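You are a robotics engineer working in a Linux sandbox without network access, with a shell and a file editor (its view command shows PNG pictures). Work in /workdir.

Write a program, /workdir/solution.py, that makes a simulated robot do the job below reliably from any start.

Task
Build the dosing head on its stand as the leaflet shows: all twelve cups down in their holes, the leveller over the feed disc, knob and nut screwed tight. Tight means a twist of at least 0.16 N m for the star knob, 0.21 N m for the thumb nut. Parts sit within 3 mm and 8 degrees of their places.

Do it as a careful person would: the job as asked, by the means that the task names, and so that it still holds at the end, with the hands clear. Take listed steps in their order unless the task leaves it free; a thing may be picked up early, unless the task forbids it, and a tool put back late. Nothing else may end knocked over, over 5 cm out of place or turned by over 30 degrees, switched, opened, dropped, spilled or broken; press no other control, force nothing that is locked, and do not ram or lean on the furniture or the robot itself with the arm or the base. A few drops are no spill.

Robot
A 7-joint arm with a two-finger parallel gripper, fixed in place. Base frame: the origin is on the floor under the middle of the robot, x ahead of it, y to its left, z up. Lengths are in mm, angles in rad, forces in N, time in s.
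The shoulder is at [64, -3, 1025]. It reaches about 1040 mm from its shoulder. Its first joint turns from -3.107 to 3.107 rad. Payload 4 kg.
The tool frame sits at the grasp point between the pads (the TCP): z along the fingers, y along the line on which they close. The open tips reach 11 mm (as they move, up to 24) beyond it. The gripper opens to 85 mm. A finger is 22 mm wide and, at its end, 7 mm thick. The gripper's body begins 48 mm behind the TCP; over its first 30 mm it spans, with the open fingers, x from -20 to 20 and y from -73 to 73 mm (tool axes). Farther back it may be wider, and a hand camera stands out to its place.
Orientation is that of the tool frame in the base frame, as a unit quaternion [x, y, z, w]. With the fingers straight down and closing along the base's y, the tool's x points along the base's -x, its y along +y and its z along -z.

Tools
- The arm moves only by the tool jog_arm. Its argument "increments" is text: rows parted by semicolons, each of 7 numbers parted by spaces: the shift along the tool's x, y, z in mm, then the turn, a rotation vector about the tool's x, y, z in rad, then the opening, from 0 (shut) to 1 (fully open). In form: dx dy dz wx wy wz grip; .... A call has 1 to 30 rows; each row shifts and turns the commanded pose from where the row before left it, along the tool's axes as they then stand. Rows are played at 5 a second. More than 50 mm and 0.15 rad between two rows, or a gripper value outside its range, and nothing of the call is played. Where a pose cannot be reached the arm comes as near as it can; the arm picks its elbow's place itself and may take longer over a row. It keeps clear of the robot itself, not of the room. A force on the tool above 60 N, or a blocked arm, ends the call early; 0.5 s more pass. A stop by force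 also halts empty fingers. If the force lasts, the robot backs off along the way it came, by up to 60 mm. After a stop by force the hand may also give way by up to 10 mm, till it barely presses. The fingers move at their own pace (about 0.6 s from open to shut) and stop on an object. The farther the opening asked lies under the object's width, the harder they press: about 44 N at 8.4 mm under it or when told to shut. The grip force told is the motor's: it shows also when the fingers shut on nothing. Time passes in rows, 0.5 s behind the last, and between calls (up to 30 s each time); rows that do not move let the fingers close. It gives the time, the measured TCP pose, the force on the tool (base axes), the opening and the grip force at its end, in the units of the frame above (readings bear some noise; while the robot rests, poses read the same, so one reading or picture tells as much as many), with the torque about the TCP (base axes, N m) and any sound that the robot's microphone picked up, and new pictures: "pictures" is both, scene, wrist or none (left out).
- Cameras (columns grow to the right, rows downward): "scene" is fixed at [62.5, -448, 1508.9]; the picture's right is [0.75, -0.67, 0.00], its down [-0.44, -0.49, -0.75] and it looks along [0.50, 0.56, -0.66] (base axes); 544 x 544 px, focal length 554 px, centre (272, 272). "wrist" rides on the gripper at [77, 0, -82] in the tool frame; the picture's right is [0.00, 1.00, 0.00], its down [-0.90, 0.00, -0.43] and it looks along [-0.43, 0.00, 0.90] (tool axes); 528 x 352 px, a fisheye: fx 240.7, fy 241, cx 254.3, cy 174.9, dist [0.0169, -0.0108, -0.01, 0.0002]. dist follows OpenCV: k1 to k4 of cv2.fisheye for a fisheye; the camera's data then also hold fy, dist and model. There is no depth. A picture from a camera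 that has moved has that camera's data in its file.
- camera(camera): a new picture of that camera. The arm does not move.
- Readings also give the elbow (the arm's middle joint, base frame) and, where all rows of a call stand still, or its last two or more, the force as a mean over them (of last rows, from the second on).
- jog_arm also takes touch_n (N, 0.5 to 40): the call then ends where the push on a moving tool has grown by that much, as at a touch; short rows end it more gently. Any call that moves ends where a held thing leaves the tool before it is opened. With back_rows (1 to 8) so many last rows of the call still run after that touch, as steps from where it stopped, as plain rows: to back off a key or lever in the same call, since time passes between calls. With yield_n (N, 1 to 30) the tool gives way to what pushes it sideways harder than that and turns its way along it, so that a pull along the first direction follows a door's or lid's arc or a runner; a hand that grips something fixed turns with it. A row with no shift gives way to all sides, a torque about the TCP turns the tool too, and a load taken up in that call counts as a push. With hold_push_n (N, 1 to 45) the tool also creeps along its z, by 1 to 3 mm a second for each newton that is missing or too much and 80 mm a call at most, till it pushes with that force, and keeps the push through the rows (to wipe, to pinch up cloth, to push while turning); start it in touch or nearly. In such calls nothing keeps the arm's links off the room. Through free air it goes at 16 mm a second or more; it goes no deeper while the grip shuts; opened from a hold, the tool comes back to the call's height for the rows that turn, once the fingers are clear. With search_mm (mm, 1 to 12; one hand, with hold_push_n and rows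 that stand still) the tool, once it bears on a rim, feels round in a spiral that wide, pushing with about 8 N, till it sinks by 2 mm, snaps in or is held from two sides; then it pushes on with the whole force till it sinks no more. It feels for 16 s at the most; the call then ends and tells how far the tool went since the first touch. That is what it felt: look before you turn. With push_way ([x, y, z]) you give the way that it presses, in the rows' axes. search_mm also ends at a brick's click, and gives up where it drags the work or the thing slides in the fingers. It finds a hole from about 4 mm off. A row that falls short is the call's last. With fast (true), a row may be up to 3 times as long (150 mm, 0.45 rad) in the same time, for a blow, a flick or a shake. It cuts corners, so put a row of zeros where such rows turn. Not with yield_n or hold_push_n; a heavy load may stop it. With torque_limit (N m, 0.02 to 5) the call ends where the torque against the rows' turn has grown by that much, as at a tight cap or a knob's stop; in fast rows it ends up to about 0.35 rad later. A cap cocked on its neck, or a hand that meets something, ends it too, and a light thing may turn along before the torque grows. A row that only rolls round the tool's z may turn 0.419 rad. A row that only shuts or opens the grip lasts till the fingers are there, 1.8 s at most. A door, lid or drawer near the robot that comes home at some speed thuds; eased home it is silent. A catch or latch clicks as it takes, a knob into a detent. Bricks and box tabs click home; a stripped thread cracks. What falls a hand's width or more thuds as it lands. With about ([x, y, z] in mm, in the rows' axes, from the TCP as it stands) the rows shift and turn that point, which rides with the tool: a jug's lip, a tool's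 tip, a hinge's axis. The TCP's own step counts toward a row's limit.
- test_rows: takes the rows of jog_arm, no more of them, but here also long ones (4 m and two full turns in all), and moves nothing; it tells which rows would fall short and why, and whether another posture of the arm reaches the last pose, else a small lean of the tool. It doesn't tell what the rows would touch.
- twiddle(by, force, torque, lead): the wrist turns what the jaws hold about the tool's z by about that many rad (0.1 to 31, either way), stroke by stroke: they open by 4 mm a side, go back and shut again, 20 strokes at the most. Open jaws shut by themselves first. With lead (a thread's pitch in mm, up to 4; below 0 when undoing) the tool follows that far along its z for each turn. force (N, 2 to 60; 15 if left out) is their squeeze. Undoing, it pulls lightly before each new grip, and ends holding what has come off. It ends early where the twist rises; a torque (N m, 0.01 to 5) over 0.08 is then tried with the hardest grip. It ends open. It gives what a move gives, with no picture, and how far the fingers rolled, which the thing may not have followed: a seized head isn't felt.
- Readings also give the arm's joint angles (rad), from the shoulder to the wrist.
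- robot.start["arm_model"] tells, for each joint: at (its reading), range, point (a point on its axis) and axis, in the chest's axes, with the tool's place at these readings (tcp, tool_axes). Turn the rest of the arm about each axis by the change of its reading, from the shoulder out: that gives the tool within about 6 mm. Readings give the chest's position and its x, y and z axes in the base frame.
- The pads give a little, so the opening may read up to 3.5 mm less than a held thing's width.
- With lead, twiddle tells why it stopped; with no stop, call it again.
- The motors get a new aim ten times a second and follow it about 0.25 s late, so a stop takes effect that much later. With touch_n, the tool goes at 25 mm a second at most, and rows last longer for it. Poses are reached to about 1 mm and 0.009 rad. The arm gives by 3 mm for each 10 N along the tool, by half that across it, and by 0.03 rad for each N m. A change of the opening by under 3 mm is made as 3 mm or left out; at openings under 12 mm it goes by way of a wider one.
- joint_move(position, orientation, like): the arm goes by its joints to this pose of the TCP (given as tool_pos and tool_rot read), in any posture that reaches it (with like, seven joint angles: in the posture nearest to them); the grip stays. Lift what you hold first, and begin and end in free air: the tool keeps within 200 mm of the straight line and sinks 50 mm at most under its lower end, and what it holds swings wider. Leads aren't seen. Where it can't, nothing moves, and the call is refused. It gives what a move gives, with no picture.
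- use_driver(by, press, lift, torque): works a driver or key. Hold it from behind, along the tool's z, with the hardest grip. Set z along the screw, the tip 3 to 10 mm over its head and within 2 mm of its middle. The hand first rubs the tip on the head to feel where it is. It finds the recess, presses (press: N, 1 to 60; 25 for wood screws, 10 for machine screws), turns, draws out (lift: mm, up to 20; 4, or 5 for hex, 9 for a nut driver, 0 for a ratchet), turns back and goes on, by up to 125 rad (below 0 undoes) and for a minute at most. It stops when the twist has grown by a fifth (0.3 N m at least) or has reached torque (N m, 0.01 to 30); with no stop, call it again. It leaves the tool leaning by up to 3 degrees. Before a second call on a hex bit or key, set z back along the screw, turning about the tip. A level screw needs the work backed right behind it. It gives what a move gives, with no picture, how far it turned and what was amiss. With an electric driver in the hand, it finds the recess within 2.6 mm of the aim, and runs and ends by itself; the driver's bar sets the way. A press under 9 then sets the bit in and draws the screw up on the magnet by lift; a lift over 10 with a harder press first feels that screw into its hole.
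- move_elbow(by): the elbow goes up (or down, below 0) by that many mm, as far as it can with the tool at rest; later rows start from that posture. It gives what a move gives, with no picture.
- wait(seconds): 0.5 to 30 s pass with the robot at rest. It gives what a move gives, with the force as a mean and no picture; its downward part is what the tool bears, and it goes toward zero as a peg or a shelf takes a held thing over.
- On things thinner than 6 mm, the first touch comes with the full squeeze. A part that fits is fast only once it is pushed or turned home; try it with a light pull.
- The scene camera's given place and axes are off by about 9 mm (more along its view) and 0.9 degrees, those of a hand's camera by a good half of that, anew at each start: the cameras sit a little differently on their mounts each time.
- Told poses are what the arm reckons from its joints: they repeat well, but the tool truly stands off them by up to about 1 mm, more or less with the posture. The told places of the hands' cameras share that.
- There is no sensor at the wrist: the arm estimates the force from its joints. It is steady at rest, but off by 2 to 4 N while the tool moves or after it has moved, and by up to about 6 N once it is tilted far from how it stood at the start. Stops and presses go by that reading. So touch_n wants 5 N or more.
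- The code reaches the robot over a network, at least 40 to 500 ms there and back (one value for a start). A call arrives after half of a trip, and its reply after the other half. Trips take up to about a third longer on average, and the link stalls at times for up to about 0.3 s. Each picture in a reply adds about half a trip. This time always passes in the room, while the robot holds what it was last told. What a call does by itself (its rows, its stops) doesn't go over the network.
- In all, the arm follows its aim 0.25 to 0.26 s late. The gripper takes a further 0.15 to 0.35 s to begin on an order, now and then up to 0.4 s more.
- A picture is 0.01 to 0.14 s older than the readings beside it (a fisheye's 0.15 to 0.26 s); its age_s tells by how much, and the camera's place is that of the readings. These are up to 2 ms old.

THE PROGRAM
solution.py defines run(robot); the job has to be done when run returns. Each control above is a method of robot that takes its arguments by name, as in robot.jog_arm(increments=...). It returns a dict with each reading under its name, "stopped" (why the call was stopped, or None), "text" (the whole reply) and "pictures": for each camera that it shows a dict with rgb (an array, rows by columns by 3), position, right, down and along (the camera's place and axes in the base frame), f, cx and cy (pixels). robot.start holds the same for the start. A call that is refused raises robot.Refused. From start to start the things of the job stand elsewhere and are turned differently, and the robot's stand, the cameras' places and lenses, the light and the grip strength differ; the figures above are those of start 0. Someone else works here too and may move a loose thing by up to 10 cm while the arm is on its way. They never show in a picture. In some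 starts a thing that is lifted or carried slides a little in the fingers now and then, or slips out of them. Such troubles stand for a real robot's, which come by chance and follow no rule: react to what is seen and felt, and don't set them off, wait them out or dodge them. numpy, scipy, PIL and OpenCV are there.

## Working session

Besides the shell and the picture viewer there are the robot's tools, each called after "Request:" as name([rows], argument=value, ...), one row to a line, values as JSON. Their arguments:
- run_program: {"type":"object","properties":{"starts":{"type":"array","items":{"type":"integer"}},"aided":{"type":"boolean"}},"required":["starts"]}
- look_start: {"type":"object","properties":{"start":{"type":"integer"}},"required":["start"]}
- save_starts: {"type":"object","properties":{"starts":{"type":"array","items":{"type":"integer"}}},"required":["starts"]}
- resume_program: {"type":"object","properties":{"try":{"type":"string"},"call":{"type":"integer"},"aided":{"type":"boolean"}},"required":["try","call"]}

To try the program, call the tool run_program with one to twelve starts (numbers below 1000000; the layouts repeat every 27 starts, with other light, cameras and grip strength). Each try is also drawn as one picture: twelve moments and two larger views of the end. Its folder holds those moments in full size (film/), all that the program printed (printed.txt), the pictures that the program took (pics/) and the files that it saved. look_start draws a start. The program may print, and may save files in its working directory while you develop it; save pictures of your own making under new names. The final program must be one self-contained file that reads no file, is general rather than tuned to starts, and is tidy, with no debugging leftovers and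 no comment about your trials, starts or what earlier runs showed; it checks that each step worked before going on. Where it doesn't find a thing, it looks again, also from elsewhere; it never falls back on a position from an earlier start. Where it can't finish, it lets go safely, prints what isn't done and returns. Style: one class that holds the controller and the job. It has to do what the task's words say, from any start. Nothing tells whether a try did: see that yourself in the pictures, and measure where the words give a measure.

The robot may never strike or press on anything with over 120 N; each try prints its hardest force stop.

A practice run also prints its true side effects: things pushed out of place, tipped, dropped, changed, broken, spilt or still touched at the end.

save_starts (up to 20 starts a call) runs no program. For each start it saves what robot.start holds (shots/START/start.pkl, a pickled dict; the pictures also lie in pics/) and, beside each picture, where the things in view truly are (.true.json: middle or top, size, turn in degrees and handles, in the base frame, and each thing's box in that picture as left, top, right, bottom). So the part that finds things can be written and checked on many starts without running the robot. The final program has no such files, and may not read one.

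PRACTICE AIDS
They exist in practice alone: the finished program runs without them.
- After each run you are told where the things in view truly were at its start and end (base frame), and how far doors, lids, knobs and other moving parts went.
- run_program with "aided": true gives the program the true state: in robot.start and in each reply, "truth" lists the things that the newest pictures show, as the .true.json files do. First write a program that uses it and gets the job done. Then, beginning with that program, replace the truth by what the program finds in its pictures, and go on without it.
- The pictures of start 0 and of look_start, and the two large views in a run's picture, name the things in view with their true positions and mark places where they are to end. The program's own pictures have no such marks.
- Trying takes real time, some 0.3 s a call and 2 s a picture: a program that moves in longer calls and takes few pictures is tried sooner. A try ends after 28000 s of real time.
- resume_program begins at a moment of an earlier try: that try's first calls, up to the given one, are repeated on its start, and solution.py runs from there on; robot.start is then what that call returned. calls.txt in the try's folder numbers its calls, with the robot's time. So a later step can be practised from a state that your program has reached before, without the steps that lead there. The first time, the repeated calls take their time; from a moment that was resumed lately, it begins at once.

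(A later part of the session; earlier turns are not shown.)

Request:
run_program(starts=[25,31,40], aided=true)

```text
start 25: the program ran to its end; ended at 4400 s after 1732 calls; force stops 0; side effects: doser narrow cup on the floor; doser wide cup was dropped, not set down; doser wide cup was dropped, not set down; doser wide cup was dropped, not set down; picture: runs/032_start25/film.png
truly, at the start (base frame, mm): thrust bush middle [495.0, 92.0, 748.0], turned -22.0 degrees; cup disc middle [635.0, 492.0, 753.0], turned -93.0 degrees; wide cup middle [676.0, 612.0, 754.0], turned 3.0 degrees; wide cup middle [486.0, 581.0, 754.0], turned -64.0 degrees; wide cup middle [408.0, 665.0, 754.0], turned 73.0 degrees; wide cup middle [456.0, 365.0, 754.0], turned 40.0 degrees; wide cup middle [500.0, 491.0, 754.0], turned 95.0 degrees; wide cup middle [563.0, 676.0, 754.0], turned -119.0 degrees; dose spacer middle [388.0, 415.0, 746.0], turned -147.0 degrees; feed disc middle [649.0, 30.0, 752.0], turned -108.0 degrees; narrow cup middle [513.0, -75.0, 763.0], turned 88.0 degrees; narrow cup middle [396.0, 152.0, 763.0], turned -126.0 degrees; narrow cup middle [418.0, 212.0, 763.0], turned 117.0 degrees; narrow cup middle [523.0, 270.0, 763.0], turned -105.0 degrees; narrow cup middle [446.0, -113.0, 763.0], turned -149.0 degrees; narrow cup middle [434.0, -39.0, 763.0], turned -42.0 degrees
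truly, at the end (base frame, mm): cup disc middle [615.0, 260.0, 787.0], turned -89.0 degrees; wide cup middle [589.0, 214.0, 773.0], turned 59.0 degrees; wide cup middle [667.0, 260.0, 773.0], turned -120.0 degrees; wide cup middle [641.0, 306.0, 773.0], turned -6.0 degrees; wide cup middle [589.0, 304.0, 773.0], turned 133.0 degrees; wide cup middle [675.0, 66.0, 760.0], turned 154.0 degrees; wide cup middle [563.0, 259.0, 773.0], turned 179.0 degrees; dose spacer middle [388.0, 415.0, 746.0], turned -147.0 degrees; feed disc middle [649.0, 30.0, 752.0], turned -108.0 degrees; narrow cup middle [513.0, -75.0, 763.0], turned 88.0 degrees; narrow cup middle [396.0, 152.0, 763.0], turned -126.0 degrees; narrow cup middle [167.0, 232.0, 14.0], turned -56.0 degrees; narrow cup middle [523.0, 270.0, 763.0], turned -105.0 degrees; narrow cup middle [446.0, -113.0, 763.0], turned -149.0 degrees; narrow cup middle [434.0, -39.0, 763.0], turned -42.0 degrees; post sleeve middle [458.0, 22.0, 753.0], turned 24.0 degrees
Setback: the wide cup slipped out of the fingers.
Setback: the wide cup slipped out of the fingers.
Setback: the wide cup slipped out of the fingers.
Setback: the wide cup slipped out of the fingers.
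Setback: the wide cup slipped out of the fingers.
Setback: no wide cup was found.
Setback: no wide cup was found.
Setback: no wide cup was found.
Setback: no wide cup was found.
Setback: no wide cup was found.
Setback: no wide cup was found.
Setback: no wide cup was found.
Not done: wide cup, dose spacer, feed disc, narrow cup, narrow cup, narrow cup, narrow cup, narrow cup, narrow cup, star knob, post sleeve, leveller, thumb nut.

start 31: the program ran to its end; ended at 1791 s after 771 calls; force stops 0; side effects: doser wide cup on the floor; picture: runs/032_start31/film.png
truly, at the start (base frame, mm): thrust bush middle [448.0, 439.0, 748.0], turned -29.0 degrees; cup disc middle [684.0, 302.0, 753.0], turned -84.0 degrees; wide cup middle [536.0, 92.0, 754.0], turned 23.0 degrees; wide cup middle [691.0, 485.0, 754.0], turned -143.0 degrees; wide cup middle [601.0, 452.0, 754.0], turned -19.0 degrees; wide cup middle [542.0, 257.0, 754.0], turned -168.0 degrees; wide cup middle [503.0, 368.0, 754.0], turned 58.0 degrees; wide cup middle [606.0, 552.0, 754.0], turned 26.0 degrees; dose spacer middle [532.0, 192.0, 746.0], turned -158.0 degrees; feed disc middle [686.0, -111.0, 752.0], turned -115.0 degrees; narrow cup middle [436.0, -119.0, 763.0], turned 94.0 degrees; narrow cup middle [515.0, -1.0, 763.0], turned -7.0 degrees; narrow cup middle [783.0, -277.0, 763.0], turned 127.0 degrees; narrow cup middle [534.0, -76.0, 763.0], turned -71.0 degrees; narrow cup middle [475.0, -354.0, 763.0], turned 9.0 degrees; narrow cup middle [537.0, -141.0, 763.0], turned 177.0 degrees
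truly, at the end (base frame, mm): cup disc middle [665.0, 110.0, 787.0], turned -89.0 degrees; wide cup middle [638.0, 155.0, 773.0], turned -9.0 degrees; wide cup middle [640.0, 65.0, 773.0], turned -144.0 degrees; wide cup middle [629.0, 5.0, 767.0], turned -104.0 degrees; wide cup middle [691.0, 65.0, 773.0], turned -167.0 degrees; wide cup middle [613.0, 110.0, 773.0], turned 15.0 degrees; dose spacer middle [532.0, 192.0, 746.0], turned -158.0 degrees; feed disc middle [686.0, -112.0, 752.0], turned -115.0 degrees; narrow cup middle [436.0, -119.0, 763.0], turned 94.0 degrees; narrow cup middle [515.0, -1.0, 763.0], turned -7.0 degrees; narrow cup middle [783.0, -277.0, 763.0], turned 127.0 degrees; narrow cup middle [534.0, -76.0, 763.0], turned -71.0 degrees; narrow cup middle [475.0, -354.0, 763.0], turned 9.0 degrees; narrow cup middle [537.0, -141.0, 763.0], turned 177.0 degrees; post sleeve middle [446.0, 11.0, 753.0], turned -172.0 degrees; leaf leveller middle [627.0, -395.0, 750.0], turned 91.0 degrees
Setback: the wide cup slipped out of the fingers.
Setback: the wide cup slipped out of the fingers.
Setback: the wide cup slipped out of the fingers.
Setback: the wide cup slipped out of the fingers.
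Setback: the slanting wide cup met something above the bench.
Setback: the wide cup slipped out of the fingers.
Setback: the slanting wide cup met something above the bench.
Setback: the wide cup slipped out of the fingers.
The dosing head is built.

start 40: the program ran to its end; ended at 1777 s after 755 calls; force stops 0; side effects: doser wide cup was dropped, not set down; doser wide cup was dropped, not set down; doser wide cup was dropped, not set down; doser wide cup was dropped, not set down; picture: runs/032_start40/film.png
truly, at the start (base frame, mm): thrust bush middle [454.0, 421.0, 748.0], turned 141.0 degrees; cup disc middle [673.0, 354.0, 753.0], turned -82.0 degrees; wide cup middle [443.0, 134.0, 754.0], turned -90.0 degrees; wide cup middle [529.0, 451.0, 754.0], turned -90.0 degrees; wide cup middle [629.0, 588.0, 754.0], turned 160.0 degrees; wide cup middle [782.0, 158.0, 754.0], turned 178.0 degrees; wide cup middle [548.0, 328.0, 754.0], turned -86.0 degrees; wide cup middle [731.0, 496.0, 754.0], turned -101.0 degrees; dose spacer middle [454.0, 212.0, 746.0], turned 60.0 degrees; feed disc middle [652.0, -78.0, 752.0], turned 173.0 degrees; narrow cup middle [680.0, -210.0, 763.0], turned -64.0 degrees; narrow cup middle [440.0, -203.0, 763.0], turned 159.0 degrees; narrow cup middle [521.0, -179.0, 763.0], turned 165.0 degrees; narrow cup middle [492.0, -73.0, 763.0], turned 104.0 degrees; narrow cup middle [698.0, -307.0, 763.0], turned -112.0 degrees; narrow cup middle [521.0, 39.0, 763.0], turned -124.0 degrees
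truly, at the end (base frame, mm): cup disc middle [665.0, 160.0, 787.0], turned -90.0 degrees; wide cup middle [692.0, 114.0, 773.0], turned 9.0 degrees; wide cup middle [718.0, 159.0, 773.0], turned -139.0 degrees; wide cup middle [613.0, 159.0, 773.0], turned 63.0 degrees; wide cup middle [639.0, 205.0, 773.0], turned -106.0 degrees; wide cup middle [639.0, 115.0, 773.0], turned 34.0 degrees; wide cup middle [691.0, 204.0, 773.0], turned 54.0 degrees; dose spacer middle [452.0, 214.0, 746.0], turned 58.0 degrees; feed disc middle [652.0, -78.0, 752.0], turned 174.0 degrees; narrow cup middle [680.0, -210.0, 763.0], turned -64.0 degrees; narrow cup middle [440.0, -203.0, 763.0], turned 159.0 degrees; narrow cup middle [521.0, -179.0, 763.0], turned 165.0 degrees; narrow cup middle [492.0, -73.0, 763.0], turned 104.0 degrees; narrow cup middle [698.0, -307.0, 763.0], turned -112.0 degrees; narrow cup middle [518.0, 32.0, 763.0], turned -128.0 degrees; post sleeve middle [516.0, 136.0, 753.0], turned 116.0 degrees
Setback: the wide cup slipped out of the fingers.
Setback: the wide cup slipped out of the fingers.
Setback: the wide cup slipped out of the fingers.
Setback: the wide cup slipped out of the fingers.
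Setback: the wide cup slipped out of the fingers.
Setback: the wide cup slipped out of the fingers.
The dosing head is built.
```

```bash
cd /workdir && ls && wc -l src/*.py && ls -d */ && ls runs 2>/dev/null | tail -20
```

```text
__pycache__
dev
pics
runs
shots
solution.py
src
start0
v
   64 src/a_head.py
  293 src/b_shapes.py
   84 src/c_hand.py
  365 src/d_vision.py
  836 src/e_job.py
 1642 total
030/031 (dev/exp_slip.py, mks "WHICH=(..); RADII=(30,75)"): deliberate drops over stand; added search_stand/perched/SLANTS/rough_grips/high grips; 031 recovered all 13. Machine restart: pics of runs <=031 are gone
__pycache__/
dev/
pics/
runs/
shots/
src/
start0/
v/
026_start17
026_start18
026_start19
026_start20
026_start21
027_start22
027_start23
027_start25
027_start26
028_start18
028_start19
028_start9
029_start18
029_start19
029_start9
030_start25
031_start25
032_start25
032_start31
032_start40
```

```bash
cd /workdir && cat src/a_head.py src/b_shapes.py
```

```text
"""Builds the dosing head on its stand, in the order of the leaflet.

Lengths are in mm and angles in rad. A pose is a 4 x 4 matrix in the base frame; a part's own frame
lies in the middle of its underside, z along its axis. The hand's attitude is given by a heading (the
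side on which its camera stands) and a lean (how far the fingers point towards that side).
"""
import itertools
from types import SimpleNamespace

import cv2
import numpy as np
from scipy.optimize import least_squares
from scipy.spatial.transform import Rotation

TURN = 2 * np.pi
SIXTHS = np.arange(6) * TURN / 6
UP = np.array([0.0, 0.0, 1.0])
FULL_OPENING = 85.0
BENCH = 740.0           # height of the bench's top
HOLE_PITCH = 52.0       # from a disc's middle to its holes
POST_OFFSET = 97.0      # from the spindle to the side post


# ---------------------------------------------------------------- geometry

def wrap(angle, period=TURN):
    return (angle + period / 2) % period - period / 2


def unit(angle):
    return np.stack([np.cos(angle), np.sin(angle), np.zeros_like(angle, float)], -1)


def frame(position=(0, 0, 0), turn=(0, 0, 0)):
    pose = np.eye(4)
    pose[:3, :3] = Rotation.from_rotvec(np.array(turn, float)).as_matrix()
    pose[:3, 3] = position
    return pose


def upright(position, yaw=0.0):
    return frame(position, UP * yaw)


def shifted(pose, shift):
    return frame(shift) @ pose


def apply(pose, points):
    return points @ pose[:3, :3].T + pose[:3, 3]


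def yaw_of(pose):
    return np.arctan2(pose[1, 0], pose[0, 0])


def gap(a, b):
    """Level distance between two poses."""
    return np.hypot(*(a[:2, 3] - b[:2, 3]))


def grid(*axes):
    return np.array(list(itertools.product(*axes)), float)


# ---------------------------------------------------------------- the things of the job

def loop(points):
    """A closed curve as rows of point and tangent."""
    tangents = np.roll(points, -1, 0) - np.roll(points, 1, 0)
    return np.hstack([points, tangents / np.linalg.norm(tangents, axis=1, keepdims=True)])


def circle(radius, z, centre=(0, 0, 0)):
    count = int(np.clip(2.2 * radius, 10, 72))
    return loop(radius * unit(np.arange(count) * TURN / count) + centre + UP * z)


def line(a, b, step=4.0):
    a, b = np.array(a, float), np.array(b, float)
    length = np.linalg.norm(b - a)
    count = max(2, int(length / step))
    points = a + (b - a) * (np.arange(count)[:, None] + 0.5) / count
    return np.hstack([points, np.tile((b - a) / length, (count, 1))])


def polygon(corners, z, step):
    corners = [(x, y, z) for x, y in corners]
    return np.vstack([line(a, b, step) for a, b in zip(corners, corners[1:] + corners[:1])])


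def holes(radius, z):
    return np.vstack([circle(radius, z, HOLE_PITCH * unit(a)) for a in SIXTHS + TURN / 12])


def star(radius, z):
    angles = np.arange(60) * TURN / 60
    return loop(radius * (1 + 0.145 * np.cos(6 * angles))[:, None] * unit(angles) + UP * z)


def make_kind(name, colour, face, patch, walls, edges, period=0.0, bulk=None, grips=()):
    """One sort of thing.

    colour: log(red / green), log(blue / green), their spread, and the range of its brightness
        relative to the picture's
    face: height of the top face by which it is sought; patch: points of that face
    walls: its round bodies as (x, radius, foot, top)
    edges: its other edges; period: the turn after which it looks the same (0: it is round)
    bulk: the room that it takes, as (x, inner radius, outer radius, top)
    grips: the ways to hold it
    """
    rims = [circle(r, z, (x, 0, 0)) for x, r, foot, top in walls for z in (foot, top)[top - foot < 4:]]
    bulk = [(x, 0, r, top) for x, r, _, top in walls] if bulk is None else bulk
    kind = SimpleNamespace(name=name, colour=colour, face=face, patch=np.vstack(patch)[:, :3], walls=walls,
                           edges=np.vstack(rims + edges), period=period, bulk=bulk, grips=grips, body=np.eye(4),
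                           height=max(b[3] for b in bulk), radius=max(abs(b[0]) + b[2] for b in bulk))
    kind.part, kind.solids = kind, []
    return kind


def make_grip(width, tips, floor=0.0, x=0.0, headings=None, askew=False, rough=None):
    """The fingers close to width at x, their tips at the height tips and clear of the height floor.

    askew: they come in wide open and out of line, and the part turns into line as they close
    rough: they come in at this opening and take the part however it turns, at that width or more
    """
    return SimpleNamespace(width=width, tips=tips, floor=floor, x=x, headings=headings, askew=askew, rough=rough,
                           opening=min(rough or width + (FULL_OPENING if askew else 14), FULL_OPENING),
                           release=min(rough or width + 8, FULL_OPENING))


def ring_kind(name, colour, bore, walls, *tips):
    _, radius, _, height = walls[0]
    return make_kind(name, colour, height, [circle((radius + bore) / 2, height)], walls,
                     [circle(bore, 0), circle(bore, height)], grips=[make_grip(2 * radius, z) for z in tips])


ACROSS, ENDWISE = (0, np.pi), (np.pi / 2, -np.pi / 2)       # headings that close along a part's y or x
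ASKEW = tuple(grid(ACROSS, np.arange(-7, 8) * 0.15).sum(1))
PLATE = [(115, 80), (-85, 80), (-85, -80), (115, -80)]
SCREWS = [(x - 10 * np.sign(x), y - 10 * np.sign(y), 0) for x, y in PLATE]
OVER_PLATE, OVER_SCREWS = 12, 15                            # heights at which the fingertips clear these
BASE_DISC = make_kind('base disc', (-0.02, 0.03, 0.15, 0.3, 0.8), 18, [circle(r, 18) for r in (35, 50, 68)],
                      [(0, 76, 10, 18)], [])
STAND = make_kind(
    'stand', BASE_DISC.colour, 18, [BASE_DISC.patch], BASE_DISC.walls,
    [polygon(PLATE, 10, 9.0)] + [circle(4.5, 13, screw) for screw in SCREWS],
    bulk=[(0, 0, 76, 18), (0, 0, 9.6, 96), (0, 0, 4, 114), (POST_OFFSET, 0, 9, 58), (POST_OFFSET, 0, 7, 106),
          (POST_OFFSET, 0, 4, 122)])
BUSH = ring_kind('thrust bush', (0.3, -0.55, 0.25, 0.3, 3.0), 10.1, [(0, 16, 0, 16)], 4)
SPACER = ring_kind('dose spacer', (0.9, -0.05, 0.4, 0.3, 3.0), 10.1, [(0, 16, 0, 12)], 3)
SLEEVE = ring_kind('post sleeve', (0.08, -0.8, 0.35, 0.5, 3.0), 7.4, [(0, 11, 0, 26)], OVER_PLATE, OVER_SCREWS)
NUT = ring_kind('thumb nut', (0.16, -0.9, 0.3, 0.3, 3.0), 3.9, [(0, 14, 5.5, 16), (0, 8.5, 0, 5.5)], 5, OVER_PLATE)
WIDE_CUP = ring_kind('wide cup', (-0.06, -0.02, 0.16, 0.4, 3.0), 13.7, [(0, 19, 26.5, 27.5), (0, 16, 0, 26.5)], 17, 23)
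NARROW_CUP = ring_kind('narrow cup', (0.0, -0.02, 0.13, 1.15, 3.0), 10.6, [(0, 16, 45, 47), (0, 12.3, 0, 45)], 35, 42)
CUP_DISC = make_kind(
    'cup disc', (-0.42, 0.36, 0.28, 0.3, 3.0), 8, [circle(27, 8), circle(71, 8)], [(0, 75, 0, 8), (0, 15.6, 8, 26)],
    [holes(16.6, 8)], TURN / 6, grips=[make_grip(32, 12, floor=8)])
FEED_DISC = make_kind(
    'feed disc', (-0.03, 0.0, 0.14, 0.85, 3.0), 6, [circle(27, 6), circle(68, 6)], [(0, 15.6, 6, 24)],
    [holes(12.9, 6), circle(75, 16)], TURN / 6, bulk=[(0, 0, 75, 6), (0, 71, 75, 16), (0, 0, 16, 24)],
    grips=[make_grip(32, 10, floor=6)])
KNOB = make_kind(
    'star knob', (-0.02, 0.0, 0.16, 0.05, 0.75), 22, [circle(8, 22), circle(14, 22)], [(0, 11, 0, 10)],
    [star(17.7, 22), star(18.6, 10.5), circle(3.8, 0)] + [circle(3.8, 22)] * 3, TURN / 6, bulk=[(0, 0, 22, 22)],
    grips=[make_grip(39, tips, headings=tuple(SIXTHS)) for tips in (8, OVER_PLATE, OVER_SCREWS)])
KNOB.walls.append((0, 16, 11, 22))
LEVELLER = make_kind(
    'leveller', (-0.7, -0.46, 0.28, 0.3, 3.0), 20, [line((-62, 0, 20), (-8, 0, 20))], [],
    [circle(11, 20)[circle(11, 20)[:, 0] > -6], polygon([(5.2, 5.2), (-5.2, 5.2), (-5.2, -5.2), (5.2, -5.2)], 20, 2.0),
     line((-10, 7.8, 20), (-66, 7.8, 20)), line((-10, -7.8, 20), (-66, -7.8, 20)), line((-66, -7, 20), (-66, 7, 20))],
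    TURN, bulk=[(0, 0, 11, 20)] + [(x, 0, 8, 20) for x in range(-58, -10, 6)],
    grips=[make_grip(18.5, 8, x=-24, headings=ACROSS), make_grip(77, 8, x=-27.5, headings=ENDWISE),
           *(make_grip(18.5, 8, x=x, headings=ASKEW, askew=True) for x in (-27.5, -40)),
           make_grip(18.5, OVER_PLATE, x=-24, headings=ACROSS), make_grip(77, OVER_SCREWS, x=-27.5, headings=ENDWISE)])
LEAFLET_WIDTH, LEAFLET_DEPTH, LEAFLET_HEIGHT = 430.0, 165.0, 260.0
LEAFLET_FOOT = make_kind(
    'leaflet', (0.0, -0.04, 0.12, 1.1, 3.0), 0, [line((x, -205, 0), (x, 205, 0)) for x in (4, 8, 14)], [],
    [line((0, -210, 0), (0, 210, 0))], TURN, bulk=[(0, 0, 210, 0)])
COUNTS = [(CUP_DISC, 1), (FEED_DISC, 1), (LEVELLER, 1), (SPACER, 1), (KNOB, 1), (SLEEVE, 1), (BUSH, 1), (NUT, 1),
          (NARROW_CUP, 6), (WIDE_CUP, 6)]


def body_points(kind):
    rims = [circle(outer, z, (x, 0, 0)) for x, _, outer, top in kind.part.bulk for z in (0, top)]
    return apply(kind.body, np.vstack(rims)[:, :3])


def middle_of(kind):
    """The middle of a thing's footprint, in its own frame."""
    points = body_points(kind)
    return (points.min(0) + points.max(0)) * (0.5, 0.5, 0)


def extent_of(kind):
    """How far a thing's footprint reaches from its middle."""
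    return np.linalg.norm((body_points(kind) - middle_of(kind))[:, :2], axis=1).max()


def rough_grips(kind):
    """The last resorts for moving a thing that is small enough: round its middle, from any side."""
    heights = [z for z in kind.height / 2 + np.array([-4, 0, 4]) if z > 2 and extent_of(kind) < 50]
    return [make_grip(16, tips, x=middle_of(kind)[0], rough=2 * extent_of(kind) + 6) for tips in heights]


def hidden(points, eye, walls):
    """Which points a thing's own round bodies hide from the eye (all in the thing's frame)."""
    ray = eye - points
    rise = np.where(abs(ray[:, 2]) < 1e-6, 1e-6, ray[:, 2])
    blocked = np.zeros(len(points), bool)
    for x, radius, foot, top in walls:
        near, far = np.sort([(foot + 0.2 - points[:, 2]) / rise, (top - 0.2 - points[:, 2]) / rise], axis=0)
        start = points[:, :2] - (x, 0)
        closest = -(start * ray[:, :2]).sum(1) / ((ray[:, :2] ** 2).sum(1) + 1e-9)
        closest = np.clip(closest, np.maximum(near, 0), np.maximum(far, 0))
        blocked |= (far > 0) & (np.linalg.norm(start + closest[:, None] * ray[:, :2], axis=1) < radius - 0.02)
    return blocked


def silhouette(solids, eye):
    """The contour of convex solids as the eye sees them, laid in a plane through their middle."""
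    ray = np.vstack(solids).mean(0) - eye
    depth = np.linalg.norm(ray)
    camera = frame(eye, (0, np.arccos(ray[2] / depth), 0))
    camera[:3, :3] = upright(eye, np.arctan2(ray[1], ray[0]))[:3, :3] @ camera[:3, :3]
    mask = np.zeros((480, 480), np.uint8)
    for solid in solids:
        local = apply(np.linalg.inv(camera), solid)
        cv2.fillConvexPoly(mask, cv2.convexHull((240.5 + 4 * depth * local[:, :2] / local[:, 2:]).astype(np.int32)), 1)
    contour = max(cv2.findContours(mask, cv2.RETR_EXTERNAL, cv2.CHAIN_APPROX_NONE)[0], key=len)[::6, 0]
    return loop(apply(camera, np.column_stack([(contour - 240) / 4, np.full(len(contour), depth)])))


def outline(kind, pose, eye):
    """The edges of a thing that show from the eye, in the thing's frame."""
    if kind.solids:
        return silhouette(kind.solids, apply(np.linalg.inv(pose), eye))
    eye = apply(np.linalg.inv(pose @ kind.body), eye)
    edges = [kind.edges]
    for x, radius, foot, top in kind.walls:
        distance = np.hypot(eye[0] - x, eye[1])
        if distance > 1.5 * radius and top - foot > 10:
            for side in (-1, 1):
                at = (x, 0, 0) + radius * unit(np.arctan2(eye[1], eye[0] - x) + side * np.arccos(radius / distance))
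                edges.append(line(at + UP * foot, at + UP * top, 3.0))
    edges = np.vstack(edges)
    edges = edges[~hidden(edges[:, :3], eye, kind.walls)]
    return np.hstack([apply(kind.body, edges[:, :3]), edges[:, 3:] @ kind.body[:3, :3].T])


def solids_of(part):
    """A part as a few convex solids, each given by its points."""
    rounds = [(x, 0, radius, foot, top) for x, radius, foot, top in part.walls]
    if part is KNOB:
        rounds += [(x, y, 5.8, 11, 21.5) for x, y, _ in 15.5 * unit(SIXTHS)]
    if part is WIDE_CUP or part is NARROW_CUP:
        rounds.append((0, 0, part.radius, part.height - 3.5, part.height))
    solids = [np.vstack([circle(radius, z, (x, y, 0))[:, :3] for z in heights]) for x, y, radius, *heights in rounds]
    if part is LEVELLER:
        solids = [body_points(part)[:48], grid((-66, 0), (-7.8, 7.8), (14, 20)), grid((-66, -35), (-2, 2), (0, 14))]
    return solids


def fallen_kind(righted, tilt, grips, roll=0.0):
    """A part as it rests after a fall, turned by tilt. A quarter turn back makes it the kind righted.

    On its side it is known by its silhouette, upside down by its edges.
    """
    part = righted.part
    body = frame(turn=tilt) @ upright(-UP * part.height / 2, roll)
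    inverted = body[2, 2] < -0.9
    heights = apply(body, np.vstack(solids_of(part)))[:, 2]
    body, height = shifted(body, -UP * heights.min()), np.ptp(heights)
    bulk = [(x, 0, outer if inverted else np.hypot(outer, part.height / 2), height) for x, _, outer, _ in part.bulk]
    solids = [apply(body, solid) for solid in solids_of(part)]
    return SimpleNamespace(**{
        **vars(part), 'name': f'{"upturned" if inverted else "toppled"} {part.name}', 'righted': righted, 'body': body,
        'pivot': np.arctan2(tilt[1], tilt[0]), 'grips': grips, 'period': part.period if inverted else TURN,
        'solids': [] if inverted else solids, 'patch': apply(body, part.patch), 'face': height / 2, 'height': height,
        'bulk': bulk, 'radius': max(abs(b[0]) + b[2] for b in bulk)})


def falls_of(part, width, slope=0.0, upturned=(), roll=0.0):
    """The ways in which a round part may come to rest: on its side and, given grips for that, upside down."""
    low, high, near_top = width / 2 - 8, width / 2 - 2, max(part.height / 2 - 3.5, 6)
    grips = [make_grip(width, tips, x=x, headings=ACROSS) for tips, x in ((low, near_top), (high, near_top), (high, 0))]
    grips += [make_grip(part.height, tips, headings=ENDWISE) for tips in (low, max(OVER_SCREWS, high))]
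    toppled = fallen_kind(part, (0, np.pi / 2 - slope, 0), grips, roll)
    return [toppled] + ([fallen_kind(toppled, (0, np.pi, 0), upturned, roll)] if upturned else [])


def slanting_kind(toppled, tilt):
    """A round part at a slant, as it may rest in a hole or on a rim. It is known by its edges."""
    part, width = toppled.part, toppled.grips[0].width
    kind = fallen_kind(part if tilt < np.pi / 2 else toppled, (0, tilt, 0), [])
    x, _, z = apply(kind.body, UP * part.height / 2) + max(part.height / 2 - 8, 0) * kind.body[:3, 2] * np.sign(np.cos(tilt))
    kind.grips = [make_grip(width, z - below, x=x, headings=ACROSS) for below in (9, 3)]
    kind.name, kind.period, kind.solids = f'slanting {part.name}', TURN, []
    return kind


LENGTHWISE = [make_grip(77, tips, x=-27.5, headings=ENDWISE) for tips in (4, OVER_PLATE)]
FALLS = (falls_of(BUSH, 32) + falls_of(SPACER, 32) + falls_of(SLEEVE, 22)
         + falls_of(WIDE_CUP, 35, 0.135, [make_grip(31, 13)]) + falls_of(NARROW_CUP, 28, 0.085, [make_grip(24.6, 28)])
         + falls_of(NUT, 29.2, 0, [make_grip(29.2, 2), make_grip(17, OVER_PLATE)])
         + falls_of(KNOB, 42, 0, [make_grip(42, 2, headings=tuple(SIXTHS)), make_grip(22, OVER_SCREWS)], TURN / 12)
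         + [fallen_kind(LEVELLER, (side * np.pi / 2, 0, 0), LENGTHWISE) for side in (-1, 1)])
FALLS.append(fallen_kind(FALLS[-1], (np.pi, 0, 0), LENGTHWISE))
SLANTS = [slanting_kind(kind, tilt) for kind in FALLS if kind.solids and kind.part is not LEVELLER
          for tilt in (0.3, 0.6, 0.9, 1.2)]


def rests_of(part):
    """The kinds as which a part may be found after a fall. A disc only ever lands flat."""
    falls = [kind for kind in FALLS if kind.part is part]
    return [part] + falls if falls else []


def make_step(kind, place, foot, entry, drop=0.0, inside=0.0, plumb=False):
    """Where a part goes: on the spindle, on the post, or into the holes of a disc.

    foot, entry: height of its underside over the bench when it is home, and when it first meets the work
    drop: how far above home the hand may plan to let it go, to slide down by itself
    inside: how far above home it counts as put in; plumb: it needs an upright hand
    """
    return SimpleNamespace(kind=kind, place=place, foot=foot, entry=entry, drop=drop, inside=inside, plumb=plumb)


STEPS = ([make_step(BUSH, 'spindle', 18, 114, drop=12, inside=20), make_step(CUP_DISC, 'spindle', 34, 114, drop=3)]
         + [make_step(WIDE_CUP, CUP_DISC, 19, 42, drop=13, inside=16)] * 6
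         + [make_step(SPACER, 'spindle', 60, 114, drop=8, inside=12), make_step(FEED_DISC, 'spindle', 72, 114)]
         + [make_step(NARROW_CUP, FEED_DISC, 36, 78, drop=18, inside=26)] * 6
         + [make_step(KNOB, 'spindle', 96, 114, inside=12.5, plumb=True), make_step(SLEEVE, 'post', 58, 122, inside=8),
            make_step(LEVELLER, 'post', 84, 122, plumb=True), make_step(NUT, 'post', 104, 122, inside=12.5, plumb=True)])


def make_thing(kind, pose, score=1.0):
    return SimpleNamespace(kind=kind, pose=pose, score=score)


def centre_of(thing):
    return apply(thing.pose, middle_of(thing.kind) + UP * thing.kind.height / 2)


def on_bench(thing):
    return thing.pose[2, 3] < BENCH + 1


def top_of(kind):
    """The kind as it shows once it is fitted: its top face alone."""
    return SimpleNamespace(**{**vars(kind), 'edges': kind.edges[kind.edges[:, 2] >= kind.face]})


def columns_of(thing):
    """The room that a thing takes, as upright columns (x, y, inner radius, outer radius, top)."""
    return [(*apply(thing.pose, np.array([x, 0, 0.0]))[:2], inner, outer, thing.pose[2, 3] + top)
            for x, inner, outer, top in thing.kind.bulk]
```

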